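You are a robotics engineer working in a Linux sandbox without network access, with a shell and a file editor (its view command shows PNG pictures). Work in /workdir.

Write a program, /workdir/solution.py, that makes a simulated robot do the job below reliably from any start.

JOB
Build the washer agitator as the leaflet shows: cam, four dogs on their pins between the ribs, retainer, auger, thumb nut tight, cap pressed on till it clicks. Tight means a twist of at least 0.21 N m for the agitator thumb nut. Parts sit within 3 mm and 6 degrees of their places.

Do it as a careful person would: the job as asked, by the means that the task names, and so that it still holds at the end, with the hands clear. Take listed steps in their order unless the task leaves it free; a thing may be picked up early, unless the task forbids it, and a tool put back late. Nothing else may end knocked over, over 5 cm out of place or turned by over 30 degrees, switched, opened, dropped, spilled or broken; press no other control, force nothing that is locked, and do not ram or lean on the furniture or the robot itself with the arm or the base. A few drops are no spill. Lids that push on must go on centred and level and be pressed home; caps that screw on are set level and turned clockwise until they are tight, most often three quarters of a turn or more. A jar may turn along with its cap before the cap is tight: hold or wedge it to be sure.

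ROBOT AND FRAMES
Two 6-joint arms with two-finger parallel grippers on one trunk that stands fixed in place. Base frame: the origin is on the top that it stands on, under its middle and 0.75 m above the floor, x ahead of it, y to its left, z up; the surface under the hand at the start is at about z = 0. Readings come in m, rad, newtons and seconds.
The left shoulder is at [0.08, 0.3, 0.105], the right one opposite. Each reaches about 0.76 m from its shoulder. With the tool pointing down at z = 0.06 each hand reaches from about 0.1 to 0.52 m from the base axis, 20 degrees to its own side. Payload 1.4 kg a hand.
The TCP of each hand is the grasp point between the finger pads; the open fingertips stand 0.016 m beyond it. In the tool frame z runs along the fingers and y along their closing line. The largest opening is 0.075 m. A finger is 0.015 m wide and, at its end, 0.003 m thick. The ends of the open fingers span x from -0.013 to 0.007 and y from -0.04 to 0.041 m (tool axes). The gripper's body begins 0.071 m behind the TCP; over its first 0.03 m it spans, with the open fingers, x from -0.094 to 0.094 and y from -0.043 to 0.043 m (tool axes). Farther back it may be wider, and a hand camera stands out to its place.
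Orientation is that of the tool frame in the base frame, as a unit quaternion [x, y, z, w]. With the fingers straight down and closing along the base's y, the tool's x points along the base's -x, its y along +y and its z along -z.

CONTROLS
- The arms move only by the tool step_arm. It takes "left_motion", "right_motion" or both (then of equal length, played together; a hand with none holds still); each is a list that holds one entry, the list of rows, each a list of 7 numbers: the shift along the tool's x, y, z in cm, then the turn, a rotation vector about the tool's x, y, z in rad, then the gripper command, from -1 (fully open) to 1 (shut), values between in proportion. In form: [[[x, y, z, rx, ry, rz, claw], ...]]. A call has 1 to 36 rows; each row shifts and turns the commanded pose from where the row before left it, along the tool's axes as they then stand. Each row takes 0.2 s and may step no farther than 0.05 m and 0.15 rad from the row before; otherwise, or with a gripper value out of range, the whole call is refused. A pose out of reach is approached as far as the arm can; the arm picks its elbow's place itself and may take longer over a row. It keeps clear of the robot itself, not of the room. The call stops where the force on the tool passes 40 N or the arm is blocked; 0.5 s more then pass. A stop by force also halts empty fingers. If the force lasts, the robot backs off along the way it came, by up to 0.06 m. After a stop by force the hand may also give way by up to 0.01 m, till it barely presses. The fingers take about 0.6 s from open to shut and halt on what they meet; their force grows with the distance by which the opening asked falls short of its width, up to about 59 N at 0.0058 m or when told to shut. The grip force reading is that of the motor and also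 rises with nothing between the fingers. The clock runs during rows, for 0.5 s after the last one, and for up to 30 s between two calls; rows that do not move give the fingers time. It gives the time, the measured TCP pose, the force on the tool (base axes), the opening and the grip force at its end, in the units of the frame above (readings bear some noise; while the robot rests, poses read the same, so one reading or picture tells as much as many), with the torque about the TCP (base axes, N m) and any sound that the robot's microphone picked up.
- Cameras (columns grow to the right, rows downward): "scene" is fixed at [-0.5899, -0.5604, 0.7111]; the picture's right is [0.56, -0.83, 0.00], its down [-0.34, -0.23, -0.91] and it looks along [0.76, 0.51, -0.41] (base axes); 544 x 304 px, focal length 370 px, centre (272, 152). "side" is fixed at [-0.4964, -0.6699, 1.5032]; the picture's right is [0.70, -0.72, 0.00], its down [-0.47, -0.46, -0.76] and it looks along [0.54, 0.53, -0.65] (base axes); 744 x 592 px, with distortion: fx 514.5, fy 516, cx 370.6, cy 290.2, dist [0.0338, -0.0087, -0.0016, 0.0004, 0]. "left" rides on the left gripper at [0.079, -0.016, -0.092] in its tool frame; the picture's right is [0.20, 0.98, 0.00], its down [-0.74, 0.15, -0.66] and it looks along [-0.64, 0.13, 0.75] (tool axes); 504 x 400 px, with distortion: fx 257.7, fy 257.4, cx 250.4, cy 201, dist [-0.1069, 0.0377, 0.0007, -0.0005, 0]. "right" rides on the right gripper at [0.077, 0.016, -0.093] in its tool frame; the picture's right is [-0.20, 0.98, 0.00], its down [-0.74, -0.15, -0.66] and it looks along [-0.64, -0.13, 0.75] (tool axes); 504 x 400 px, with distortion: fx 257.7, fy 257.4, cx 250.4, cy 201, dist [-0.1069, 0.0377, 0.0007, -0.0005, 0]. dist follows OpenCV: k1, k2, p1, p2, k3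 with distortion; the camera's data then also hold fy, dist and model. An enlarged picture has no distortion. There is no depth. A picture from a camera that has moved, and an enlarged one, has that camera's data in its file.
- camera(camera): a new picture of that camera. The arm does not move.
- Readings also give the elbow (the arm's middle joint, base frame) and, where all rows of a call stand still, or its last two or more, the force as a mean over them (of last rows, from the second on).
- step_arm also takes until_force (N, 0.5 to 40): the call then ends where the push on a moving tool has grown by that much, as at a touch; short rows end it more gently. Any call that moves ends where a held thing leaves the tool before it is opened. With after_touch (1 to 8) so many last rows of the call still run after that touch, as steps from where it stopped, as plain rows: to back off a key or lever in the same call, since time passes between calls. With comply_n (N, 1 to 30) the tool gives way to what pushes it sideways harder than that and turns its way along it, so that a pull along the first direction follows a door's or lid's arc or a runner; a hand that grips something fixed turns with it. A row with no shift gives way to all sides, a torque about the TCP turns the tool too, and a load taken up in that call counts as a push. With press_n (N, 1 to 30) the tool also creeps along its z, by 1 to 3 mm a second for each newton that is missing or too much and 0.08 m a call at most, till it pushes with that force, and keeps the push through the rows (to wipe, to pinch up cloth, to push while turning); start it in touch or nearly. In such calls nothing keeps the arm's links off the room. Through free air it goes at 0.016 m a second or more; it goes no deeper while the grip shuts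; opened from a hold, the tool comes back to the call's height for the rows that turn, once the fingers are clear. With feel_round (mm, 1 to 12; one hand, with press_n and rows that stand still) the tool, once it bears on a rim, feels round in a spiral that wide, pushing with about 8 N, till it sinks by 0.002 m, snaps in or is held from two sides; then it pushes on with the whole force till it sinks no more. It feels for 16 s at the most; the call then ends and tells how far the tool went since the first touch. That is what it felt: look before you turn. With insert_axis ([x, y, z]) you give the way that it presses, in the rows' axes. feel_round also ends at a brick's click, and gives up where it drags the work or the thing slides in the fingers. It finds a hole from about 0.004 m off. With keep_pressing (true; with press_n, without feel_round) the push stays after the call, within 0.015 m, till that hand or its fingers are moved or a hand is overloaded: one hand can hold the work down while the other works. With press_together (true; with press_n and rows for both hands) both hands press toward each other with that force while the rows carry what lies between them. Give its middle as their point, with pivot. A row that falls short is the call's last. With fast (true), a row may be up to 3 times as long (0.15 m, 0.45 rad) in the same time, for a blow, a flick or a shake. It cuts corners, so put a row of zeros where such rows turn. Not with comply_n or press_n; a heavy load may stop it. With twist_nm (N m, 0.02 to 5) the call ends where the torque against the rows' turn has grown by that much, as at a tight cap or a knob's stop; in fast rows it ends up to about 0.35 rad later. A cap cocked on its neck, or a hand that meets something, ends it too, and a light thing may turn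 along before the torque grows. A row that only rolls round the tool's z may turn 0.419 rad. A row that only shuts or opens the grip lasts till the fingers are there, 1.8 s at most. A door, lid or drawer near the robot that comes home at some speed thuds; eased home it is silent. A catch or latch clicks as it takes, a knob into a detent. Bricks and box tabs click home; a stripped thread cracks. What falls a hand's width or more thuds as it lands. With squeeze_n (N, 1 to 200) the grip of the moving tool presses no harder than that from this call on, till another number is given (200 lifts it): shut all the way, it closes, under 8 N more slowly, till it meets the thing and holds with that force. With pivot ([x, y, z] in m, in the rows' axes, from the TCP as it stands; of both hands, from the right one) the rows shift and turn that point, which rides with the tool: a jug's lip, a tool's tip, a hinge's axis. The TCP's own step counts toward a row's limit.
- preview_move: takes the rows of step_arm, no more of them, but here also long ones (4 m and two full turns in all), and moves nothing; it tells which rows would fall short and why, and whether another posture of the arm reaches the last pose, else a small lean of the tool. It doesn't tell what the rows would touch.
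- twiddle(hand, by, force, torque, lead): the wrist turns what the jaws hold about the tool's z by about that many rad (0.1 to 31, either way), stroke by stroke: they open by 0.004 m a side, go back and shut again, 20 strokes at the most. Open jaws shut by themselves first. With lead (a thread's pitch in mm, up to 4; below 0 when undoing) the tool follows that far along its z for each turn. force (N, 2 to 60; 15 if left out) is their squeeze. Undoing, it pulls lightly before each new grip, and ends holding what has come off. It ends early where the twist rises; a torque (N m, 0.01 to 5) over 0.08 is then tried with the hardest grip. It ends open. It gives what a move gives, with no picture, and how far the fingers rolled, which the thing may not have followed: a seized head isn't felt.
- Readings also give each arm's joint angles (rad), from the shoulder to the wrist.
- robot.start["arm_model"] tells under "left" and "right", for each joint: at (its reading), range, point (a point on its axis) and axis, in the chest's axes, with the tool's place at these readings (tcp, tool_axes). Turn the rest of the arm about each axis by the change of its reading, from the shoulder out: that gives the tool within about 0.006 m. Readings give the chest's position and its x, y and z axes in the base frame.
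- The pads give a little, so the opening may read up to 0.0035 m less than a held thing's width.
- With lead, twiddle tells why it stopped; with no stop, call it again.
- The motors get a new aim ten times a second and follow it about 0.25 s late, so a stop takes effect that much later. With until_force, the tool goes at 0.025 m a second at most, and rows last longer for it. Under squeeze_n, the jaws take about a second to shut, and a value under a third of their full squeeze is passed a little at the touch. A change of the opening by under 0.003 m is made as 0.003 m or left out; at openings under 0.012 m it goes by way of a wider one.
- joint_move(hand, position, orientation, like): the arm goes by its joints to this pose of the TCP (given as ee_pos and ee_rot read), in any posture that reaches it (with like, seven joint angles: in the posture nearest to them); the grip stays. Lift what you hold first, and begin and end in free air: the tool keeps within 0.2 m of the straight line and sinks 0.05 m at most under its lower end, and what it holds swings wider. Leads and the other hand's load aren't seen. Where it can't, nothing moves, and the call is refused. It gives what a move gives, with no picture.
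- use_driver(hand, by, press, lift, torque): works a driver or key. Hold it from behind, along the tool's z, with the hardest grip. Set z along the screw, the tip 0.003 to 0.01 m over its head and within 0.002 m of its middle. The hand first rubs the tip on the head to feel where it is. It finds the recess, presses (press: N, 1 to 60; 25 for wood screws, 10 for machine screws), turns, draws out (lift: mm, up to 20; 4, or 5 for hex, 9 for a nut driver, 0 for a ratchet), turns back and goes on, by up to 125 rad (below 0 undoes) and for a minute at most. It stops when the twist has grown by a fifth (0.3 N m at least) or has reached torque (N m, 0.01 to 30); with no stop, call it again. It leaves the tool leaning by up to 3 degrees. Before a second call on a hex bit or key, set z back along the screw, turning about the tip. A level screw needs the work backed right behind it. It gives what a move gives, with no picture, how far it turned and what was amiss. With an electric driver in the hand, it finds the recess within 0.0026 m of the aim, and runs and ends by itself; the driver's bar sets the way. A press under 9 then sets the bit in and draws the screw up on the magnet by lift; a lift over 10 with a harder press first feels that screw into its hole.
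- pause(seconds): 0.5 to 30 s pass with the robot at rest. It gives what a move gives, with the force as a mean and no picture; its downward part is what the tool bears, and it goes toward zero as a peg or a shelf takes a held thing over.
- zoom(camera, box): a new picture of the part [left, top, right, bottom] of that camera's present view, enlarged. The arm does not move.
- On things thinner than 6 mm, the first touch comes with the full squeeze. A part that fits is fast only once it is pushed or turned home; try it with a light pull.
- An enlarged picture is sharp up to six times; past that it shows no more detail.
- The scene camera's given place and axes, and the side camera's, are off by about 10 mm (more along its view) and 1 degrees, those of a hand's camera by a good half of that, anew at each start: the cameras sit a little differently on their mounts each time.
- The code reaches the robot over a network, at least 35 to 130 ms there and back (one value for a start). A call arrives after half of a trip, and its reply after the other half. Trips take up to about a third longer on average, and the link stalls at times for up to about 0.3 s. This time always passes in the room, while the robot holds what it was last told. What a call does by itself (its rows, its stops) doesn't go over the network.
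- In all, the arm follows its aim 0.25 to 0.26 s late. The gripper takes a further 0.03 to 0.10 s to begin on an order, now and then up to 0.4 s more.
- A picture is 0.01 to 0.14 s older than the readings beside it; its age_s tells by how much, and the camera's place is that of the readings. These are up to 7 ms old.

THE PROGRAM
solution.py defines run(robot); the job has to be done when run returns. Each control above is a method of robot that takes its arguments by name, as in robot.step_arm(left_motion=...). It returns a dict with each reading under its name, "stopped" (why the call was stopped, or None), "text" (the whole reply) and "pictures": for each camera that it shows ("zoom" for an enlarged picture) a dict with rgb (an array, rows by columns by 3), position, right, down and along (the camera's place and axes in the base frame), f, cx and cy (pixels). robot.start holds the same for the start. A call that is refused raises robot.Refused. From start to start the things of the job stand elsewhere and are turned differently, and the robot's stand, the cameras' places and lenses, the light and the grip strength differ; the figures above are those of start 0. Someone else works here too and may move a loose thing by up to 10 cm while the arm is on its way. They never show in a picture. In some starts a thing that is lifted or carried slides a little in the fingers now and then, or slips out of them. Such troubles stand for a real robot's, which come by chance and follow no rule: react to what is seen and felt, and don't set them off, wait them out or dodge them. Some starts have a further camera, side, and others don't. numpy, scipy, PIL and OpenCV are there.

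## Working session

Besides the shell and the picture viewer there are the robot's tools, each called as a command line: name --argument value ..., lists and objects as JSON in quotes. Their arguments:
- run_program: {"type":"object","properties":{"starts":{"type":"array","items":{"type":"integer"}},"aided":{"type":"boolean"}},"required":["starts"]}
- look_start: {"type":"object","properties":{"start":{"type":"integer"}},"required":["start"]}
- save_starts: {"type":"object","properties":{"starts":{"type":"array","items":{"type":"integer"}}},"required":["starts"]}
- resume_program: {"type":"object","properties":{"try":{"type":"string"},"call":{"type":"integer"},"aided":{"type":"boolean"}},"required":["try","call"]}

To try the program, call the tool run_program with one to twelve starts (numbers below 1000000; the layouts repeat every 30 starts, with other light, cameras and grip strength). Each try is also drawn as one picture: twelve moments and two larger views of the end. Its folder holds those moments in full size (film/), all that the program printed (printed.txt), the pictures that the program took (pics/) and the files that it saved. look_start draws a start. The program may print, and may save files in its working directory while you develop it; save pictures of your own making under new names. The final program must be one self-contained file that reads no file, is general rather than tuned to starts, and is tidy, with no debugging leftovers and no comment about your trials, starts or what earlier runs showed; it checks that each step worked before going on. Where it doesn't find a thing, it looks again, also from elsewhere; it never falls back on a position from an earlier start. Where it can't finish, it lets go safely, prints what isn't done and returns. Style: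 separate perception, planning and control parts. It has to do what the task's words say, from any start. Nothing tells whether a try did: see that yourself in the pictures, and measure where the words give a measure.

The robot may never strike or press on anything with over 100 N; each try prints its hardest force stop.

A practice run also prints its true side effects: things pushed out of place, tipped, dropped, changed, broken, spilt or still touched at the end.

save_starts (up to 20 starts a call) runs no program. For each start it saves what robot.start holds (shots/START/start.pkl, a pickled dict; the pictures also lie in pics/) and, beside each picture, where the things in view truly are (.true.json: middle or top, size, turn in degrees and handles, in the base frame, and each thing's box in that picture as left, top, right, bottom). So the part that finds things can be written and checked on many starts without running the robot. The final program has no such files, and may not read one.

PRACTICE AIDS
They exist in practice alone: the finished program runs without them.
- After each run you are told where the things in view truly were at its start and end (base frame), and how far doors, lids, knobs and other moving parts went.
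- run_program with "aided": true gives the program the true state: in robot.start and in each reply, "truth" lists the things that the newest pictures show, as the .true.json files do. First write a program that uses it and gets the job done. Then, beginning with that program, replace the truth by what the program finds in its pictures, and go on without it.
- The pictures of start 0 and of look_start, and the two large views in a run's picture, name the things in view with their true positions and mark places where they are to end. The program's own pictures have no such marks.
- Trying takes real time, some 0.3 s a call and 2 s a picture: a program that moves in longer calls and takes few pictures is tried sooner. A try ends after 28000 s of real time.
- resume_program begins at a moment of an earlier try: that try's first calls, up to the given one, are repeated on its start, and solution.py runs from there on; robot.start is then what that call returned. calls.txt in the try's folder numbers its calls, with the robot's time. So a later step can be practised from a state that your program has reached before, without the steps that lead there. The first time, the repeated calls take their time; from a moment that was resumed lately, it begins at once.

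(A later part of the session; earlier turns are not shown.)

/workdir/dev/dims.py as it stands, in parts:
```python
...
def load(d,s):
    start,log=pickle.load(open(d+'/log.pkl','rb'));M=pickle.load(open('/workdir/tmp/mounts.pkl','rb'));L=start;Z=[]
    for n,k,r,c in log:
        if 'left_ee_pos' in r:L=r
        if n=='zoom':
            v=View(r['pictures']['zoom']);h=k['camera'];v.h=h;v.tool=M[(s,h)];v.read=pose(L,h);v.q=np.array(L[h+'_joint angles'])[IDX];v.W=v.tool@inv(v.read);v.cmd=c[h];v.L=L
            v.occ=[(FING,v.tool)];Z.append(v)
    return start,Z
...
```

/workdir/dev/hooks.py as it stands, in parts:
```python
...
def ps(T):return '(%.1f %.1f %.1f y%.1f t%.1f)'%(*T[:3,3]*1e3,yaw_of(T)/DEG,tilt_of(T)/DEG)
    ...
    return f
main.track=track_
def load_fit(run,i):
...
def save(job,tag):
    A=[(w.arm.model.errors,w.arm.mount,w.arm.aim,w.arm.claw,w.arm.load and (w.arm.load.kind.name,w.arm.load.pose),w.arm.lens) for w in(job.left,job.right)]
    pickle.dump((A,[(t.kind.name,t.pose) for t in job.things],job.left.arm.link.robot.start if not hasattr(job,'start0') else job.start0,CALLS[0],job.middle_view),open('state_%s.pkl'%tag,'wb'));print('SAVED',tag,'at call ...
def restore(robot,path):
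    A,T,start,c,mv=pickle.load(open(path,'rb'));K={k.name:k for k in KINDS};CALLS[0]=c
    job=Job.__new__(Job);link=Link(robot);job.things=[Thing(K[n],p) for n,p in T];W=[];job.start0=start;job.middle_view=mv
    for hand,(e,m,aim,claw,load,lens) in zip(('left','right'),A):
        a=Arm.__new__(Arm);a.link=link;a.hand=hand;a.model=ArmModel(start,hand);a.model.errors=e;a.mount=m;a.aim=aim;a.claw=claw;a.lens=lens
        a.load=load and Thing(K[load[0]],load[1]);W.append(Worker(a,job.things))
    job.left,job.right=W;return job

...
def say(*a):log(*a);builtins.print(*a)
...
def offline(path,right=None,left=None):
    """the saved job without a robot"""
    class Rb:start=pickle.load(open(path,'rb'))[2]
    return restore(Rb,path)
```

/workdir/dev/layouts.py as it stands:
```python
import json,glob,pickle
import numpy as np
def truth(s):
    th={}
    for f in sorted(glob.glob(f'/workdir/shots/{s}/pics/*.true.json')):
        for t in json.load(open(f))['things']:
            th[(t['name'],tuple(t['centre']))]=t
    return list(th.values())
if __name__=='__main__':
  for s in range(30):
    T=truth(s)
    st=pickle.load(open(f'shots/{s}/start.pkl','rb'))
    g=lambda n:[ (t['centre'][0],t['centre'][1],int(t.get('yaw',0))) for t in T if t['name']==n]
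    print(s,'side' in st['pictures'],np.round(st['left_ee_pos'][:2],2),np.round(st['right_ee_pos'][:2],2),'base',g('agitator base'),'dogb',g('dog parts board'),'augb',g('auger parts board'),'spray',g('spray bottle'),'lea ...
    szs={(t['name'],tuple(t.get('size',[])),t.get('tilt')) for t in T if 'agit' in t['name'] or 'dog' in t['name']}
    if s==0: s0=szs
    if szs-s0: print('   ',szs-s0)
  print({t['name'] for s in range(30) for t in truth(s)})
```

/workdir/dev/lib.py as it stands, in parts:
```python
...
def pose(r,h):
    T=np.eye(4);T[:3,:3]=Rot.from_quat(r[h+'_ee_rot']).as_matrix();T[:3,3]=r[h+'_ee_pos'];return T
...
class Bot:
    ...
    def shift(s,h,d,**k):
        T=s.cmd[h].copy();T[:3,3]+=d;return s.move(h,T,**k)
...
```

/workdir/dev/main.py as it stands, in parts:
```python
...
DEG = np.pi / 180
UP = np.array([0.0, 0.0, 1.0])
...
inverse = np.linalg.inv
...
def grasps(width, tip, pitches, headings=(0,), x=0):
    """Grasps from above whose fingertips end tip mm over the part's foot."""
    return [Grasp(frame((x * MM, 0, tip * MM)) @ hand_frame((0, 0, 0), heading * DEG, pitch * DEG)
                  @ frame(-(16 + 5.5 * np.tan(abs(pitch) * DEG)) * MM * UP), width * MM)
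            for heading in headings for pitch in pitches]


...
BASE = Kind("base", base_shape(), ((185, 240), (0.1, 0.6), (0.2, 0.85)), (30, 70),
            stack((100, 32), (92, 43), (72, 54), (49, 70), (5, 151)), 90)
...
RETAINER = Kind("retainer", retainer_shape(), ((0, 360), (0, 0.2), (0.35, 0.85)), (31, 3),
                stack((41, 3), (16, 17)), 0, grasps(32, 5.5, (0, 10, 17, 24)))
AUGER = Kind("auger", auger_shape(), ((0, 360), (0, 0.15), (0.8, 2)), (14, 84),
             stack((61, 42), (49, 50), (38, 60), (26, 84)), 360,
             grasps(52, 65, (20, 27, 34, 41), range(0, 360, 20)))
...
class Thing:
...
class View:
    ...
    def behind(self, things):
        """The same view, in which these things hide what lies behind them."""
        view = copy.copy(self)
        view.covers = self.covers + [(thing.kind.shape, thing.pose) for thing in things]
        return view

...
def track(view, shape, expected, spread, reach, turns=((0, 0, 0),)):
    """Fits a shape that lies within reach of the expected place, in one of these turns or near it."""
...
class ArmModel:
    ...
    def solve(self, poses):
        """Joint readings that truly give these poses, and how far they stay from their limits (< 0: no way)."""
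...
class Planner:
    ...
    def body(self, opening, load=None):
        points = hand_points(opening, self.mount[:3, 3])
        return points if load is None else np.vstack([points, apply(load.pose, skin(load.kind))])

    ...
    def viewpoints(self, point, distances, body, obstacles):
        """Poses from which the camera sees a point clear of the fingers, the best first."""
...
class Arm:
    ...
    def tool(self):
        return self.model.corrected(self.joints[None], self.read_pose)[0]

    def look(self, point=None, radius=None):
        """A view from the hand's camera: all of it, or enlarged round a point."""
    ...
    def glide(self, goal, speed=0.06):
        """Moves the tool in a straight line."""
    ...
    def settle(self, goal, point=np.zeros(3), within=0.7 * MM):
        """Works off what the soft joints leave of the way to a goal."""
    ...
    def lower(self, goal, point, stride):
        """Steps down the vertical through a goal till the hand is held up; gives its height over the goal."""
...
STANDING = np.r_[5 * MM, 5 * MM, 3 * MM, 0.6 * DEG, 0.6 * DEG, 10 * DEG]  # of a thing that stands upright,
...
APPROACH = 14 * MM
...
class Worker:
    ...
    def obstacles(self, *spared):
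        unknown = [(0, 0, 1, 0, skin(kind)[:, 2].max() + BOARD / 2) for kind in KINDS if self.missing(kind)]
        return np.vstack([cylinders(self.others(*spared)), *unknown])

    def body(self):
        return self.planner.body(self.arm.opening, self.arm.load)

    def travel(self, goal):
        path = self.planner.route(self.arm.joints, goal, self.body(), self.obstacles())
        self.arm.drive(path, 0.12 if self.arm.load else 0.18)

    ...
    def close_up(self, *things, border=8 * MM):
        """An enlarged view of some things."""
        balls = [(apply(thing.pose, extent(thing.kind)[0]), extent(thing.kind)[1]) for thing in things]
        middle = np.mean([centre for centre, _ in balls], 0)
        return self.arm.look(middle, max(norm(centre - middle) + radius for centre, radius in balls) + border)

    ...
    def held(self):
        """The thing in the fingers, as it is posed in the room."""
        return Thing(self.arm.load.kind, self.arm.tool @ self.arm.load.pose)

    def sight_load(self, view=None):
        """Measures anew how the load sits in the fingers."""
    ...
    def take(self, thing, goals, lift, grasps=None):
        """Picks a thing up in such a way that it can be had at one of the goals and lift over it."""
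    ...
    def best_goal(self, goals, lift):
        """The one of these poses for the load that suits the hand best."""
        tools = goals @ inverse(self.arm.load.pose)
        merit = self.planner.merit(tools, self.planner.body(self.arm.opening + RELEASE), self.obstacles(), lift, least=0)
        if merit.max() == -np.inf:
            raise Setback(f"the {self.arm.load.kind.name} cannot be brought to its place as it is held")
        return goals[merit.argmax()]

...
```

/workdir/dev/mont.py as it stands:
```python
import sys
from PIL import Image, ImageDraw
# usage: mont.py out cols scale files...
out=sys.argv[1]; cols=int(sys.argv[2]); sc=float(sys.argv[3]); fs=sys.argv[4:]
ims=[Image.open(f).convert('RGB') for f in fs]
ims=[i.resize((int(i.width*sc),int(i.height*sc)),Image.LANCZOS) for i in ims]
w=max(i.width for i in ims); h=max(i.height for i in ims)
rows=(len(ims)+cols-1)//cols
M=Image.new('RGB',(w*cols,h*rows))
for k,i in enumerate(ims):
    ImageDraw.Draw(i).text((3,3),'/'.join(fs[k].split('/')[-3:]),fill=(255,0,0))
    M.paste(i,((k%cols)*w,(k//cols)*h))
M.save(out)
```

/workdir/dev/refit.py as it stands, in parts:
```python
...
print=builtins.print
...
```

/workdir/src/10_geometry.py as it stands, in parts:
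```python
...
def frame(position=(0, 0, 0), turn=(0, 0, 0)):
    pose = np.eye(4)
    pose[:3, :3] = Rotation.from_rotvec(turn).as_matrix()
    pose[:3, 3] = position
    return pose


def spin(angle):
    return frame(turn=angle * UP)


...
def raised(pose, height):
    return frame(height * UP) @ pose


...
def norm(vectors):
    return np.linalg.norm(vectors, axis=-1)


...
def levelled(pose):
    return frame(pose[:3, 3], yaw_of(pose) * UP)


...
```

```bash
cd /workdir && grep -v 'lower' runs/016_start0/log.txt | cut -c1-130; grep -B12 'height 0.0119' runs/016_start0/log.txt | grep lower| cut -c1-130;  grep -B12 'height -0.0017' runs/016_start0/log.txt | grep lower| cut -c1-130; python3 dev/mont.py tmp/a.png 3 1 runs/016_start0/fits/{008,010,021,022,023,031,032,033,035}.jpg
```

```text
  #1 c336 dog 0.85 (0.4 -6.8 19.4 y90.5 t179.0) d [ 0.7  0.1 -0.7] [0.1 0.9 0.7] 0.4s
  #2 c341 dog 0.78 (-0.4 -6.9 20.2 y90.3 t179.1) d [-0.7 -0.1  0.8] [-0.3 -0.  -0.1] 0.1s
  #3 c341 cam 0.74 (232.6 -97.2 70.2 y-23.2 t0.6) d [-0.6  2.7  0.2] [0.5 0.4 0.2] 0.2s
  #4 c344 dog 0.80 (-0.4 -6.9 20.4 y90.1 t178.9) d [-0.   0.   0.2] [-0.3  0.2 -0.3] 0.1s
  #5 c344 cam 0.75 (232.2 -96.9 70.0 y-23.2 t0.7) d [-0.4  0.3 -0.2] [0.5 0.4 0. ] 0.2s
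height -0.0017736457630235236
  #6 c366 dog 0.74 (206.3 -86.1 75.3 y-128.8 t0.4) d [ 0.8 -0.6  1.2] [ 0.3  0.2 -0.7] 0.6s
  #7 c367 cam 0.74 (233.1 -97.8 69.7 y-23.3 t0.7) d [ 0.9 -0.9 -0.2] [ 0.5  0.5 -0.1] 0.3s
2 (-0.1 -0.3 -0.7 y-0.5 t0.4)
SAVED dog2 at call 367
  #8 c370 cam 0.78 (232.7 -97.8 69.7 y-23.1 t0.5) d [-0.3 -0.  -0. ] [0.1 0.5 0.2] 0.3s
   c374 shut 21.1 mm 12 N
-30 [ -0.3   1.8   0.8   1.1 -11.3  11.2] [-0.9 -1.3 -1.8] [-4.  3. -4.]
-15 [ -0.2   1.8   0.6  -3.6 -10.   15.3] [ 0.3 -1.9 -1.6] [3. 3. 0.]
0 [ -0.5   1.7   0.6  -0.4 -13.   13.6] [-2.7 -2.1 -2.2] [ 1.  2. -1.]
15 [ -0.9   0.5   1.   -0.3 -13.   10.3] [1.8 1.9 1.2] [ 0.  5. -8.]
30 [ -1.2   0.4   0.9   8.1 -16.7  17.2] [2.2 2.9 1.5] [ 1. 10. -2.]
45 [ -1.3   0.1   1.1   3.  -10.4  12.9] [2.3 2.  1.8] [ 5.  7. -4.]
  #9 c383 cam 0.75 (234.4 -99.2 69.7 y58.7 t0.5) d [ 1.7 -1.4  0. ] [ 0.3  0.4 -8.2] 0.4s
  #10 c384 base 0.78 (233.3 -99.0 -0.2 y13.2 t0.4) d [-2.1 -0.7 -0. ] [0.2 0.4 0.2] 0.2s
SAVED turned at call 384
  #11 c388 dog 0.73 (371.0 323.4 8.7 y7.7 t0.2) d [-3.4 -4.1  6.5] [ 0.2 -0.1  1.2] 1.6s
   c393 shut 26.0 mm 23 N
  #12 c395 dog 0.85 (-0.5 -6.7 19.8 y89.8 t179.6) d [-0.  -0.1  0.6] [ 0.   0.2 -0.3] 0.4s
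  #13 c397 dog 0.82 (-0.6 -6.7 20.0 y89.9 t179.8) d [-0.2 -0.   0.3] [ 0.1 -0.1  0.1] 0.5s
  #14 c411 dog 0.66 (139.8 66.0 3.6 y60.1 t0.1) d [-10.5   3.8   1.7] [0.1 0.1 0. ] 1.6s
  #15 c414 dog 0.80 (140.1 64.8 1.1 y60.2 t0.5) d [ 0.4 -1.2 -2.5] [0.3 0.4 0.1] 1.5s
   c425 shut 26.0 mm 23 N
  c426 SHORT right [  1.7  -2.1  -8.4 -16.9   6.4  -2. ] [70.5 24.2 92.5 65.3 90.5 99.6] [70.9 23.2 91.9 65.8 90.5 99.9] (143.1 67
  #16 c427 dog 0.83 (-0.8 -6.7 19.6 y89.6 t178.8) d [-0.4 -0.1  0.5] [ 0.1  0.4 -0. ] 0.4s
  #17 c431 dog 0.84 (-0.9 -6.7 19.7 y89.6 t178.3) d [-0.1  0.   0.1] [-0.1  0.5  0. ] 0.1s
  #18 c431 cam 0.77 (233.5 -99.5 70.2 y58.8 t0.6) d [-0.9 -0.3  0.5] [0.1 0.6 0.1] 0.2s
  #19 c434 dog 0.84 (-1.3 -6.7 20.0 y89.4 t178.5) d [-0.3 -0.   0.3] [-0.2 -0.3 -0.3] 0.1s
  #20 c434 cam 0.76 (233.4 -99.3 69.6 y58.7 t0.5) d [-0.1  0.3 -0.6] [-0.   0.5 -0.1] 0.2s
height 0.011954089701849108
  #21 c449 dog 0.71 (258.1 -114.0 76.7 y46.3 t0.3) d [  0.3  -0.2 -10.8] [0.1 0.3 2.8] 0.8s
  #22 c450 cam 0.75 (233.5 -99.6 69.7 y58.7 t0.6) d [ 0.2 -0.3  0.1] [ 0.   0.6 -0. ] 0.3s
3 (0.3 0.7 1.3 y2.6 t0.3)
SAVED dog3 at call 450
  #23 c454 retainer 0.78 (292.4 227.1 7.6 y-15.0 t0.1) d [-0.9 -0.4 -0.1] [-0.1 -0.   0. ] 0.3s
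   c459 shut 30.8 mm 23 N
  #24 c461 retainer 0.76 (0.1 -0.0 21.2 y-180.0 t179.7) d [ 0.2 -0.  -0.2] [-0.  0.  0.] 0.2s
  #25 c463 retainer 0.82 (-0.0 -0.0 21.4 y-180.0 t179.8) d [-0.1  0.   0.2] [ 0.1 -0.  -0. ] 0.2s
  #26 c476 retainer 0.80 (143.1 64.5 0.4 y75.0 t0.6) d [-7.9  4.5 -1.1] [0.6 0.1 0. ] 0.2s
  #27 c479 retainer 0.81 (142.7 64.8 0.9 y74.9 t0.7) d [-0.4  0.4  0.5] [ 0.7  0.1 -0.1] 0.2s
   c490 shut 30.8 mm 23 N
  c491 SHORT right [  1.6  -3.   -6.8 -22.    6.2  -4.1] [ 76.9  17.7 100.   47.3  91.1   0.9] [77.3 16.7 99.7 47.1 91.2  1.1] (14
  #28 c492 retainer 0.84 (1.6 0.1 21.8 y-180.0 t163.8) d [ 0.6  0.1 -0. ] [-0.   0.   0.1] 0.2s
SAVED retheld at call 492
  #29 c496 retainer 0.84 (1.4 0.1 21.8 y180.0 t164.0) d [-0.2 -0.   0.1] [ 0.  -0.2 -0.1] 0.1s
  #30 c496 cam 0.73 (235.4 -96.9 69.7 y58.7 t0.2) d [1.9 2.8 0. ] [ 0.2 -0.   0. ] 0.2s
  #31 c499 retainer 0.83 (1.5 0.1 21.8 y180.0 t164.0) d [ 0.  0. -0.] [ 0.  0. -0.] 0.1s
  #32 c499 cam 0.74 (235.0 -97.1 69.6 y58.6 t0.1) d [-0.4 -0.2 -0.2] [ 0.1  0.  -0.1] 0.2s
height -0.00023901758386513094
  #33 c535 retainer 0.79 (235.1 -96.6 90.9 y88.3 t0.4) d [0.1 0.6 0. ] [ 0.4  0.1 -0.1] 0.1s
  #34 c536 cam 0.79 (234.9 -96.5 69.6 y58.8 t0.0) d [-0.   0.5  0. ] [0.  0.  0.2] 0.3s
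  #35 c537 base 0.77 (234.2 -96.3 -0.3 y13.2 t0.4) d [ 1.   2.8 -0. ] [ 0.4  0.1 -0.1] 0.1s
SAVED retainer at call 537
   c441 lower [  0.6  -0.3 -18.5  -4.2   2.5   1.8] lag [ 5.2 -0.7  1.8] F [0.4 0.1 0.3]
   c442 lower [  1.4   1.2 -16.    0.5  -1.7   3.7] lag [ 4.2 -2.   1.7] F [ 0.3 -0.2  1. ]
   c443 lower [  1.4   0.4 -13.9  -0.5   1.    3.6] lag [ 3.5 -1.8  2.1] F [ 0.3 -1.1 -0.4]
   c444 lower [  0.6  -0.6 -12.2  -3.5   4.3   3.6] lag [ 3.5 -1.   2.9] F [-0.5 -1.8 -0.4]
   c445 lower [  0.2  -0.2 -12.1  -3.5   4.3   3.6] lag [ 3.6 -1.1  5.3] F [2.1 0.4 4.9]
   c446 lower [  0.4  -0.5 -12.   -3.5   4.3   3.5] lag [ 3.3 -0.7  7.7] F [3.  1.3 7.1]
   c352 lower [  1.3   1.2 -16.3   0.5  -4.8   0.7] lag [ 2.6 -0.9  0.2] F [0.6 2.7 1.9]
   c353 lower [  0.7   0.8 -13.6  -0.8  -2.3  -1.8] lag [ 2.6 -1.1 -0. ] F [0.  1.2 0.9]
   c354 lower [  0.7   0.  -13.   -2.7  -1.7  -1.9] lag [ 2.3 -0.8  1.9] F [0.6 1.6 0.8]
   c355 lower [  0.2  -0.2 -10.2  -4.6  -1.    0.7] lag [ 2.4 -0.6  1.6] F [0.1 1.3 1.4]
   c356 lower [ 0.   0.1 -8.2 -5.8  1.5 -1.8] lag [ 2.5 -0.8  2.1] F [0.9 1.  0.7]
   c357 lower [-0.1 -0.1 -5.7 -5.8  1.5 -1.8] lag [ 2.6 -0.6  2.1] F [-0.7  1.1  1.5]
   c358 lower [-0.4 -0.4 -3.7 -9.6  2.8  0.1] lag [ 2.9 -0.4  2.5] F [-1.   1.3  1.3]
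   c359 lower [ 0.2  0.7 -1.4 -5.8  1.5  0.1] lag [ 2.5 -1.3  2.7] F [-0.4  1.2  1.8]
   c360 lower [ 0.1 -0.6  0.3 -6.4 -0.3 -1.8] lag [ 2.6 -0.4  3.4] F [0.  0.9 1.4]
   c361 lower [-0.   0.2  1.6 -2.   0.2  0.7] lag [ 2.6 -0.8  4.7] F [-0.2  0.7  4.4]
   c362 lower [ 0.5 -0.1  1.7 -4.6 -1.  -1.8] lag [ 2.2 -0.6  7.1] F [-0.9 -0.4  5.8]
   c363 lower [ 0.1  0.   1.8 -2.   0.2 -1.8] lag [ 2.3 -0.7  9.5] F [-0.4  1.2  8.1]
```

View /workdir/tmp/a.png

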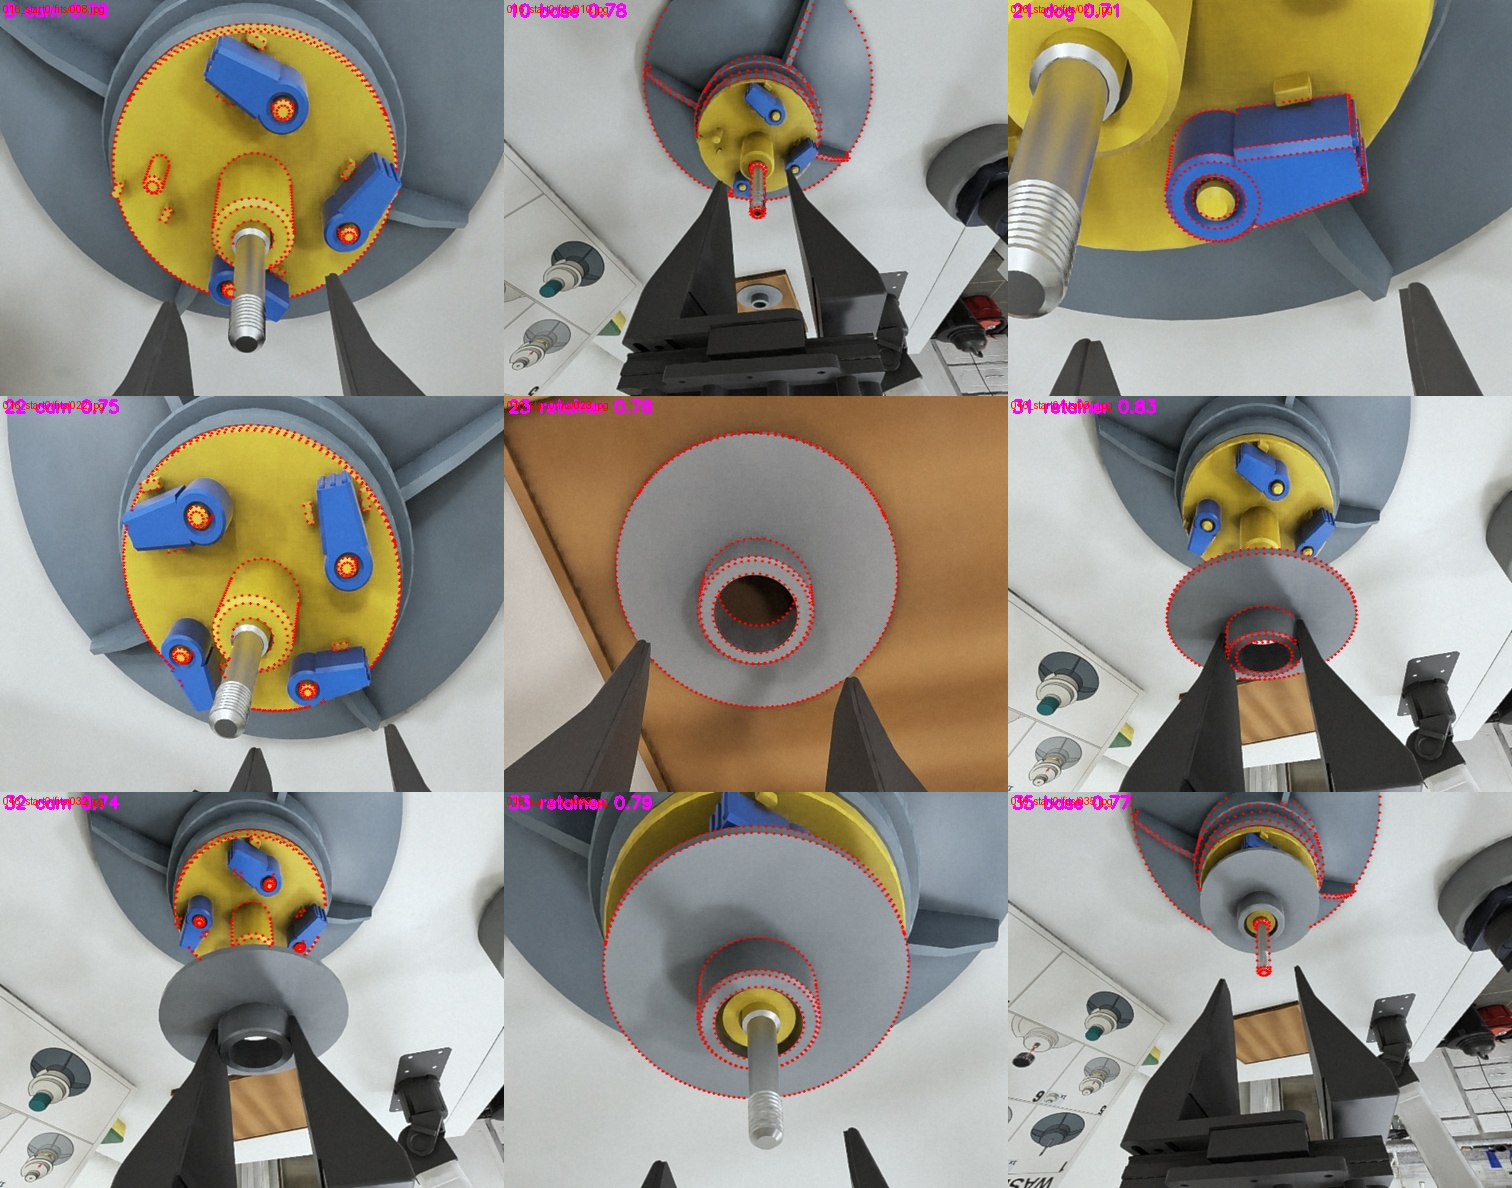

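```bash
cd /workdir && cat > solution.py <<'EOF'
import sys; sys.path.insert(0,'/workdir/dev')
from hooks import *
def run(robot):
    job=restore(robot,'/workdir/runs/016_start0/state_retainer.pkl');R=job.right;L=job.left;arm=R.arm;get=lambda k:[t for t in job.things if t.kind is k]
    base=get(BASE)[0];ret=get(RETAINER)[0]
    seats=frame((0,0,.056))@np.array([spin(a*DEG) for a in range(0,360,10)]);mouth=.151-.056
    R.take(get(AUGER)[0],levelled(base.pose)@seats,mouth+APPROACH);save(job,'augerheld')
    say('open',arm.opening,ps(arm.load.pose))
    keep=np.vstack([L.obstacles(),[(*base.pose[:2,3],.15,0,1)]])
    P=L.planner.viewpoints(base.pose[:3,3]+.11*UP,(.34,.38,.42),L.body(),keep);say(len(P),ps(P[0]))
    L.travel(P[0])
    lb=Thing(BASE,base.pose.copy())
    def watch():
        a=R.held();shift=lb.pose@inverse(base.pose);a.pose=shift@a.pose
        v=L.close_up(lb,a,border=.01);cov=[Thing(t.kind,shift@t.pose) for t in job.things if t is not base]
        fb=track(v.behind(cov+[a]),BASE.shape,lb.pose,STANDING*2,.015);lb.pose=fb.pose
        fa=track(v.behind([]),AUGER.shape,fb.pose@inverse(base.pose)@R.held().pose,STANDING*2,.012)
        say('left sees',ps(inverse(fb.pose)@fa.pose),'levelled',ps(inverse(levelled(fb.pose))@fa.pose),'right thinks',ps(inverse(levelled(base.pose))@R.held().pose))
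    goal=R.best_goal(levelled(base.pose)@seats,mouth+APPROACH);tool=lambda h:raised(goal,h)@inverse(arm.load.pose)
    R.travel(tool(mouth+APPROACH));R.sight_load();pt=arm.load.pose[:3,3]
    for h in(mouth+APPROACH,.07,.045,.025):
        arm.glide(tool(h));arm.settle(tool(h),pt);watch();arm.look()
    save(job,'augerover')
    say('height',arm.lower(tool(0),pt,lambda h:.0025));watch();save(job,'augerdown')
EOF
```

```text
(no output)
```

resume_program --try "016_start0" --call 537

```text
start 0: the program ran to its end; ended at 762 s after 67 calls; force stops 0; side effects: ag auger is still touched; picture: runs/017_start0/film.png
truly, at the start (base frame, m): agitator base middle [0.231, -0.101, 0.076], turned 102.0 degrees; agitator cam middle [0.269, 0.341, 0.026], turned -83.0 degrees; agitator dog middle [0.362, 0.372, 0.015], turned 7.0 degrees; agitator dog middle [0.369, 0.321, 0.015], turned 7.0 degrees; agitator dog middle [0.375, 0.269, 0.015], turned 7.0 degrees; agitator dog middle [0.382, 0.207, 0.015], turned -155.0 degrees; dog retainer middle [0.283, 0.225, 0.017], turned -83.0 degrees; agitator auger middle [0.341, -0.356, 0.05], turned -100.0 degrees; agitator thumb nut middle [0.294, -0.453, 0.016], turned 180.0 degrees; agitator cap middle [0.364, -0.474, 0.024], turned -100.0 degrees; dog parts board middle [0.32, 0.288, 0.006], turned -83.0 degrees; spray bottle middle [0.544, -0.332, 0.135], turned 21.0 degrees; spray bottle trigger middle [0.51, -0.345, 0.225], turned to -0.0 degrees (shut 0.0, open 20.0); auger parts board middle [0.334, -0.395, 0.006], turned -100.0 degrees; dish sponge middle [0.619, 0.249, 0.016]; carrot top middle [0.605, -0.475, 0.012], turned -154.0 degrees
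truly, at the end (base frame, m): agitator base middle [0.231, -0.101, 0.076], turned 102.0 degrees; agitator dog middle [0.261, -0.112, 0.085], turned 45.0 degrees; dog retainer middle [0.232, -0.101, 0.102], turned -113.0 degrees; agitator auger middle [0.231, -0.1, 0.1], turned -78.0 degrees; agitator thumb nut middle [0.294, -0.453, 0.016], turned 180.0 degrees; agitator cap middle [0.364, -0.474, 0.024], turned -100.0 degrees; dog parts board middle [0.32, 0.288, 0.006], turned -83.0 degrees; auger parts board middle [0.334, -0.395, 0.006], turned -100.0 degrees; washing machine agitator leaflet middle [0.588, -0.043, 0.133], turned -86.0 degrees; spray bottle trigger middle [0.51, -0.345, 0.225], turned to -0.0 degrees (shut 0.0, open 20.0); spray bottle middle [0.544, -0.332, 0.135], turned 21.0 degrees
truly, parts that move: spray bottle trigger turns from 0 (shut) to 20 (open) degrees: -0 at the start, -0 to -0 on the way, -0 at the end
open 0.051 (29.8 -0.5 75.8 y-43.7 t152.6)
1 (193.6 130.8 237.0 y93.7 t140.0)
left sees (-2.0 2.8 166.0 y-94.4 t0.4) levelled (-0.5 3.7 166.0 y-94.4 t0.9) right thinks (0.2 -0.1 166.1 y-90.0 t0.1)
left sees (-1.0 1.9 125.5 y-94.4 t0.5) levelled (0.4 2.6 125.5 y-94.4 t1.0) right thinks (0.4 0.1 125.3 y-89.9 t0.1)
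left sees (-1.1 2.6 100.5 y-94.1 t0.5) levelled (-0.1 3.2 100.5 y-94.1 t1.1) right thinks (-0.0 0.3 100.5 y-90.1 t0.2)
left sees (-0.6 2.4 80.5 y-94.0 t0.6) levelled (0.2 2.9 80.5 y-94.0 t0.2) right thinks (-1.0 -0.2 80.3 y-90.0 t0.1)
height 0.0005593453623147088
left sees (0.3 2.0 56.9 y-92.8 t0.5) levelled (0.8 2.4 56.9 y-92.8 t0.3) right thinks (0.8 0.2 56.6 y-90.1 t0.8)
```

```bash
cd /workdir && cut -c1-140 runs/017_start0/log.txt; ls runs/017_start0/pics | tail -12; python3 dev/mont.py tmp/a.png 3 1 runs/017_start0/fits/{001,002,004,005,010,011,013}.jpg $(ls runs/017_start0/pics/*right.png | sed -n '1p;$p')
```

```text
  #1 c540 auger 0.68 (344.4 -353.6 3.9 y-98.8 t0.4) d [3.1 1.3 0.5] [-0.4 -0.  -2.9] 0.3s
   c547 shut 51.0 mm 22 N
  #2 c549 auger 0.66 (29.8 -0.5 75.8 y-43.7 t152.6) d [-0.8 -0.5 -0.1] [-0.1  0.2 -0.2] 0.2s
SAVED augerheld at call 549
open 0.051 (29.8 -0.5 75.8 y-43.7 t152.6)
1 (193.6 130.8 237.0 y93.7 t140.0)
  c551 SHORT right [  2.7  -2.3  -5.8 -25.7  17.1  -2.3] [ 45.6 -10.4  87.4  78.9  82.7 -16.5] [ 46.3 -11.4  87.1  78.4  82.6 -15.8] (230.7 
  #3 c552 auger 0.65 (29.8 -0.5 75.9 y-43.8 t152.7) d [-0.   0.1  0. ] [-0.1 -0.1 -0.1] 0.2s
left sees (-2.0 2.8 166.0 y-94.4 t0.4) levelled (-0.5 3.7 166.0 y-94.4 t0.9) right thinks (0.2 -0.1 166.1 y-90.0 t0.1)
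  c562 SHORT right [  0.2  -2.4  -3.5 -24.2  17.9  -3.4] [ 46.1 -13.7  98.9  70.8  82.8 -16. ] [ 46.4 -14.7  99.2  69.7  82.7 -15.7] (231.0 
left sees (-1.0 1.9 125.5 y-94.4 t0.5) levelled (0.4 2.6 125.5 y-94.4 t1.0) right thinks (0.4 0.1 125.3 y-89.9 t0.1)
  c571 SHORT right [  0.1  -3.7  -4.  -27.3  18.3  -1.9] [ 46.  -15.3 106.   65.3  83.  -16.1] [ 46.4 -16.2 106.2  64.2  82.7 -15.7] (231.2 
left sees (-1.1 2.6 100.5 y-94.1 t0.5) levelled (-0.1 3.2 100.5 y-94.1 t1.1) right thinks (-0.0 0.3 100.5 y-90.1 t0.2)
left sees (-0.6 2.4 80.5 y-94.0 t0.6) levelled (0.2 2.9 80.5 y-94.0 t0.2) right thinks (-1.0 -0.2 80.3 y-90.0 t0.1)
SAVED augerover at call 590
   c591 lower [ -0.3  -0.2 -24.4  -2.1   2.3   0.5] lag [ 0.2 -4.6 -3.2] F [-0.1  0.1 -0.7]
   c592 lower [ -0.5  -0.5 -23.1  -2.1   2.3   0.5] lag [ 0.4 -4.2 -2. ] F [0.7 1.  0.6]
   c593 lower [ -0.4   0.1 -21.1  -1.4   0.4   1.9] lag [ 0.7 -4.5 -1.6] F [0.4 1.4 1.7]
   c594 lower [ -0.2  -0.3 -17.7   0.6   1.7   0.7] lag [ 0.6 -4.  -2.4] F [1.8 2.  0.9]
   c595 lower [  0.    0.5 -15.    2.9  -2.    1.2] lag [ 0.8 -4.5 -2.6] F [0.6 1.3 0. ]
   c596 lower [ -0.1   0.4 -11.9   4.6  -1.    1.6] lag [ 0.8 -4.4 -3.1] F [2.1 1.6 0.8]
   c597 lower [ 0.3  0.2 -8.7  5.6 -2.7  1.4] lag [ 0.7 -4.1 -3.8] F [1.3 0.5 0.2]
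   c598 lower [ 0.4  0.4 -6.2  5.6 -2.7  1.4] lag [ 0.5 -4.2 -3.8] F [2.2 2.3 1.2]
   c599 lower [ 0.2  0.2 -3.8  5.2 -2.9  3.1] lag [ 0.6 -4.1 -3.7] F [1.3 0.5 0.5]
   c600 lower [-0.2  0.4 -1.1  4.7 -0.3 -1.1] lag [ 0.8 -4.3 -3.9] F [1.5 1.8 0.2]
   c601 lower [-0.1  0.2 -0.7  3.7  1.3 -0.8] lag [ 0.7 -4.3 -1.8] F [0.5 1.5 3.2]
   c602 lower [-0.8 -0.2 -0.7 -6.2  4.4  2.2] lag [ 1.1 -4.7  0.6] F [0.5 1.5 4.9]
   c603 lower [ -0.7  -0.4  -0.6 -11.2   8.7   1.5] lag [ 1.  -5.   2.9] F [1.  0.6 4.7]
height 0.0005593453623147088
left sees (0.3 2.0 56.9 y-92.8 t0.5) levelled (0.8 2.4 56.9 y-92.8 t0.3) right thinks (0.8 0.2 56.6 y-90.1 t0.8)
SAVED augerdown at call 604
621_right.json
621_right.png
627_zoom.json
627_zoom.png
628_right.json
628_right.png
640_zoom.json
640_zoom.png
641_right.json
641_right.png
655_zoom.json
655_zoom.pngTraceback (most recent call last):
  File "/workdir/dev/mont.py", line 5, in <module>
    ims=[Image.open(f).convert('RGB') for f in fs]
         ~~~~~~~~~~^^^
    fp = builtins.open(filename, "rb")
FileNotFoundError: [Errno 2] No such file or directory: 'runs/017_start0/fits/004.jpg'
```

View /workdir/tmp/a.png

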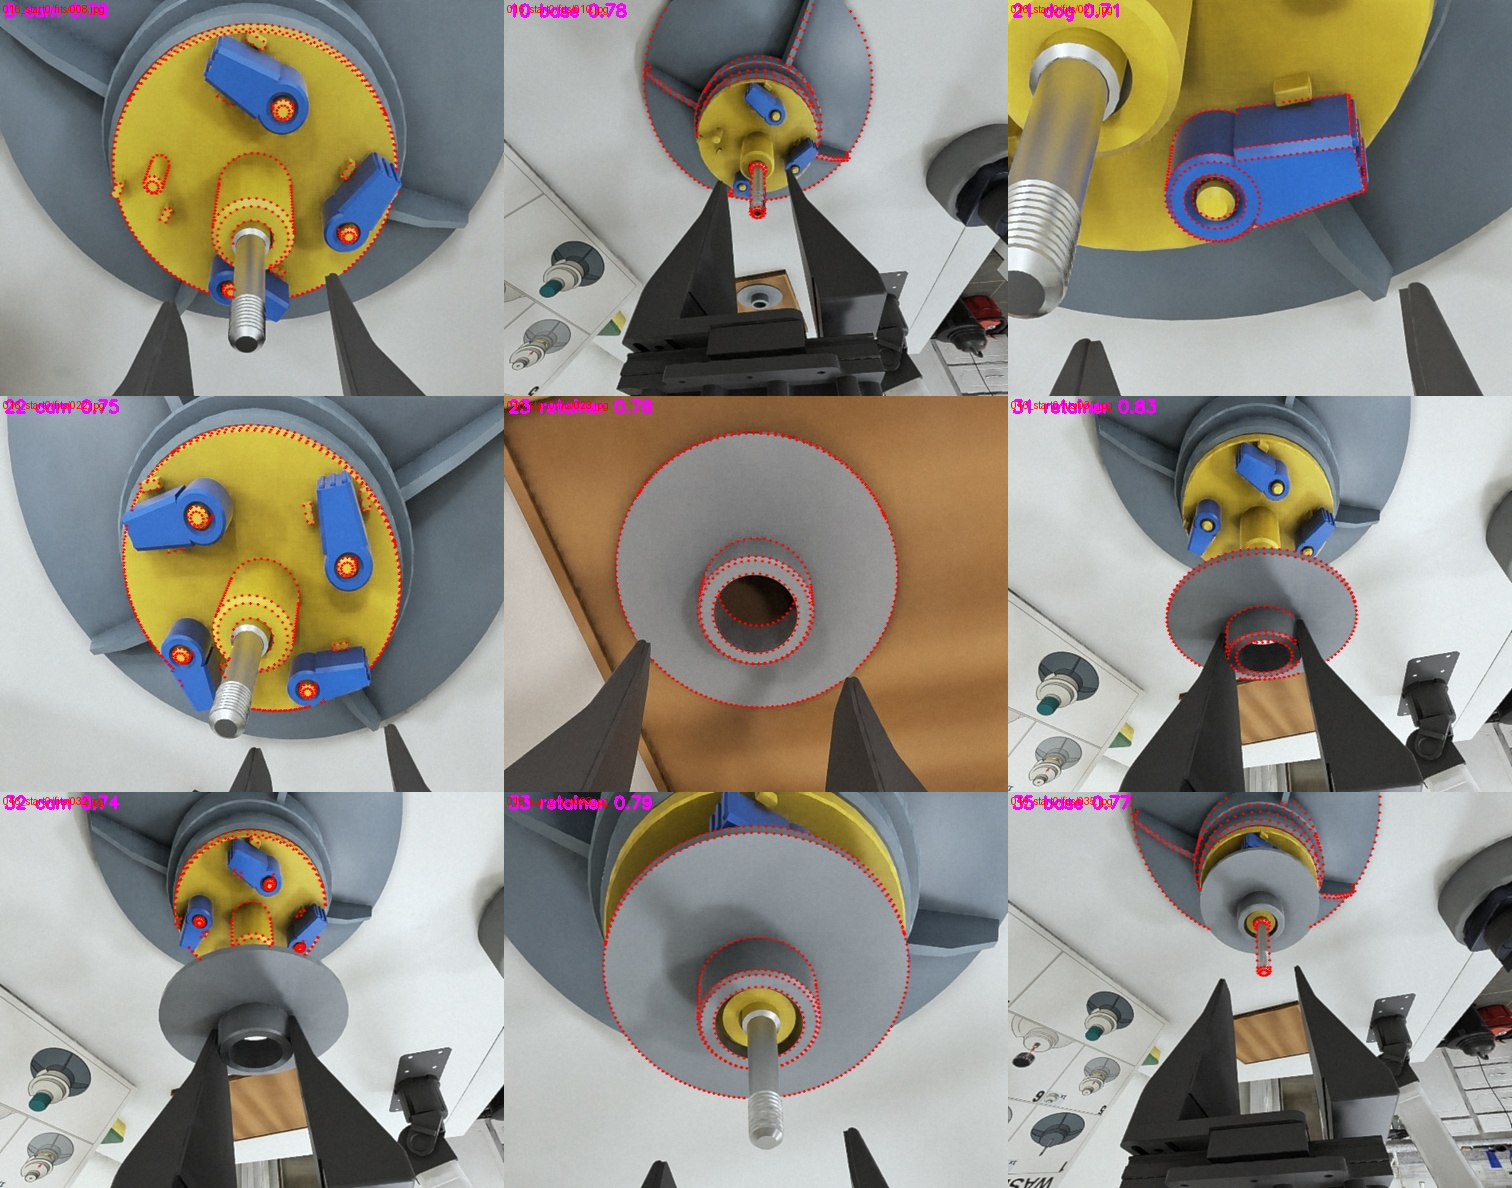

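```bash
cd /workdir && sed -i 's/^main.track=track_$/main.track=track=track_/' dev/hooks.py; python3 dev/mont.py tmp/a.png 3 1 runs/017_start0/fits/{001,003}.jpg $(ls runs/017_start0/pics/*zoom.png | sed -n '4p;6p;7p;$p') $(ls runs/017_start0/pics/*right.png | tail -4 | sed -n '1p;3p;$p')
```

```text
(no output)
```

View /workdir/tmp/a.png

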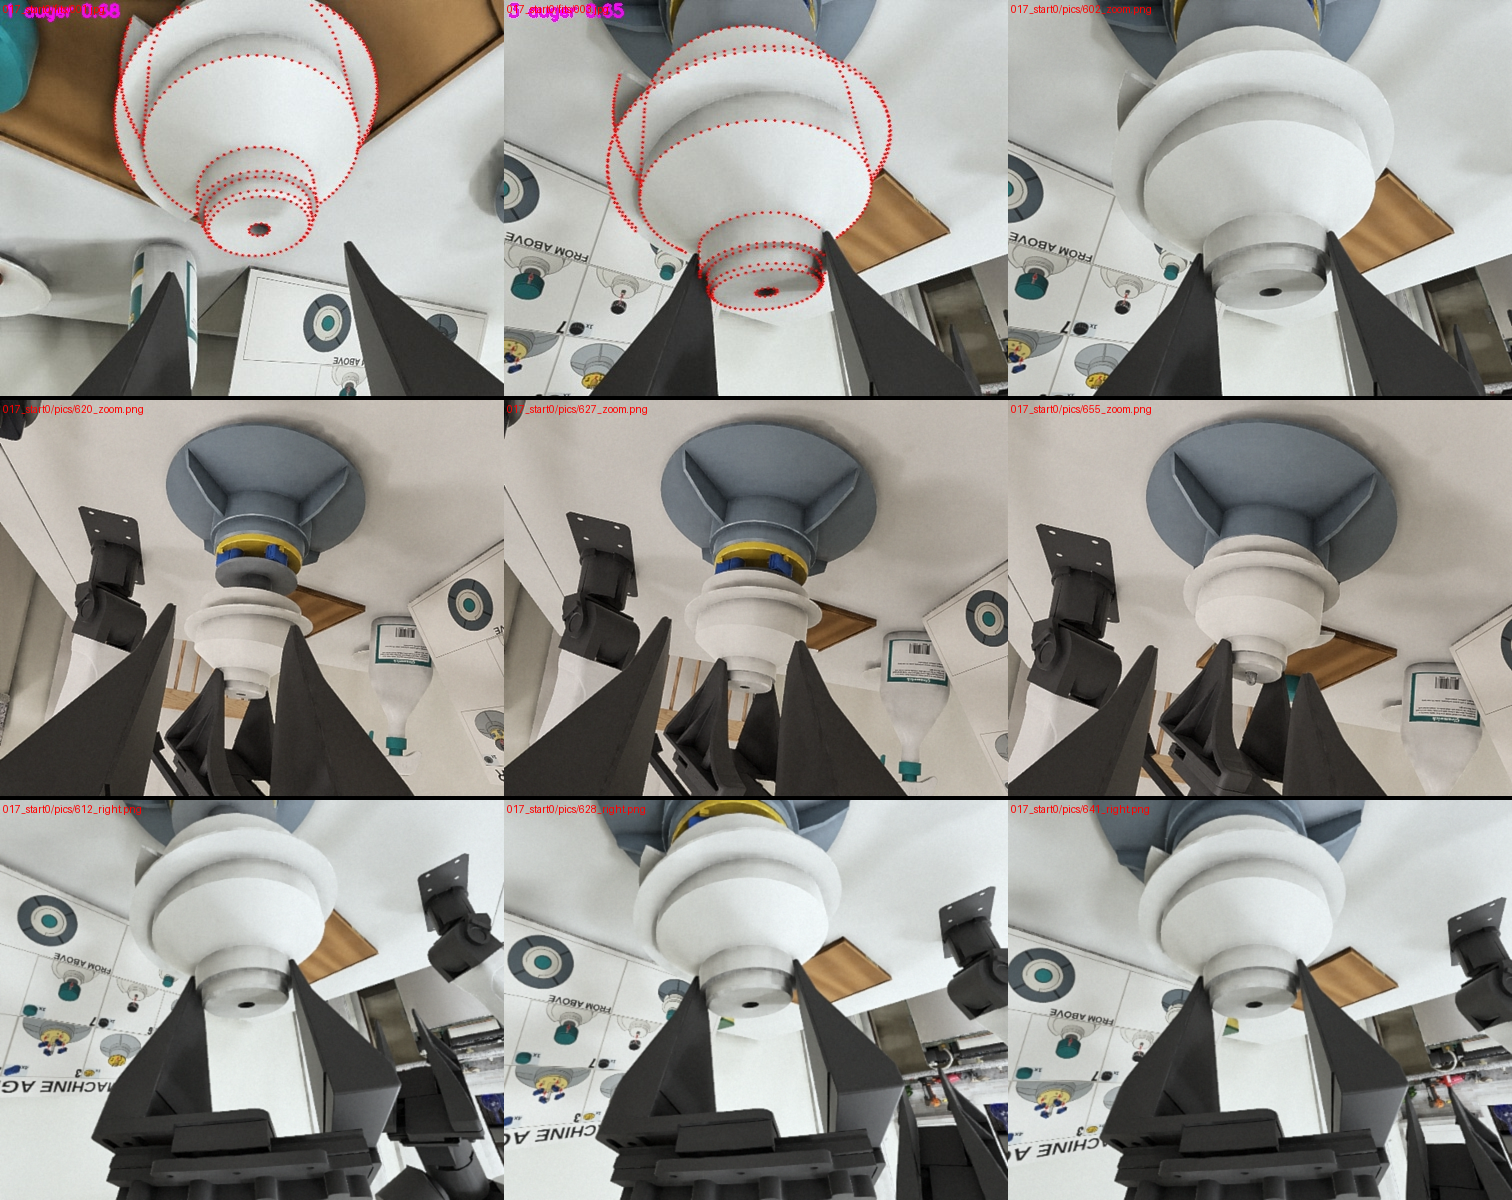

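```bash
cd /workdir && cat > tmp/t.py <<'EOF'
import sys;sys.path.insert(0,'/workdir/dev')
from refit import *
from layouts import truth
job=offline('runs/017_start0/state_augerdown.pkl');R=job.right;m=R.arm.model
rs=[]
for s in range(30):
    b=[t for t in truth(s) if t['name']=='agitator base'][0];rs.append(norm(np.array(b['centre'][:2])-m.points[0,:2]))
print(np.sort(rs)*1e3)
H=np.arange(-130,131,5)
for err in (0,-2.5,2.5):
  m.errors=np.zeros(12);m.errors[3]=err*DEG
  print('j4 offset',err)
  for r in(.21,.27,.30,.335):
    p=m.points[0]*(1,1,0)+r*np.array([np.cos(.8),np.sin(.8),0]);o=[]
    for pitch in(0,5,10,15,20):
        g=grasps(28,3,(pitch,))[0];T=lambda z:np.array([frame(p+z*UP,(.8+h*DEG)*UP)@g.tool for h in H])
        f=lambda z:(lambda ok:'%d..%d'%(H[ok].min(),H[ok].max())+('' if ok.sum()==(H[ok].max()-H[ok].min())//5+1 else '*') if ok.any() else '-')(m.solve(T(z))[1]>.03)
        o.append('%d: %s|%s'%(pitch,f(.151),f(.165)))
    print(' ',r,'  '.join(o))
EOF
python3 tmp/t.py
```

```text
[209.7 224.  230.7 235.8 237.6 241.1 244.  244.4 245.4 245.5 246.7 249.8 249.8 250.1 251.7 251.9 254.7 259.5 260.9 262.1 262.4 264.  266.9 270.  270.2 280.  280.3 280.9 295.6 326.4]
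j4 offset 0
  0.21 0: -65..65|-  5: -80..80|-40..40  10: -80..80|-60..60  15: -75..75|-65..65  20: -75..75|-65..65
  0.27 0: -120..120*|-  5: -90..90|-45..45  10: -85..85|-65..65  15: -85..85|-70..70  20: -80..80|-70..70
  0.3 0: -120..120*|-  5: -85..85|-10..10  10: -85..85|-65..65  15: -80..80|-70..70  20: -80..80|-70..70
  0.335 0: -|-  5: -50..50|-  10: -75..75|-50..50  15: -75..75|-65..65  20: -75..75|-70..70
j4 offset -2.5
  0.21 0: -|-  5: -50..50|-  10: -65..65|-40..40  15: -65..65|-55..55  20: -65..65|-55..55
  0.27 0: -|-  5: -60..60|-  10: -70..70|-50..50  15: -75..75|-60..60  20: -75..75|-65..65
  0.3 0: -|-  5: -45..45|-  10: -70..70|-45..45  15: -75..75|-60..60  20: -75..75|-65..65
  0.335 0: -|-  5: -|-  10: -60..60|-30..30  15: -70..70|-55..55  20: -70..70|-60..60
j4 offset 2.5
  0.21 0: -125..125|-  5: -100..100|-70..70  10: -95..95|-75..75  15: -85..85|-75..75  20: -80..80|-75..75
  0.27 0: -120..120|-  5: -120..120|-80..80  10: -100..100|-80..80  15: -90..90|-80..80  20: -90..90|-80..80
  0.3 0: -120..120|-  5: -115..115|-70..70  10: -95..95|-80..80  15: -90..90|-80..80  20: -85..85|-80..80
  0.335 0: -120..120*|-  5: -95..95|-  10: -85..85|-65..65  15: -85..85|-75..75  20: -85..85|-75..75
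```

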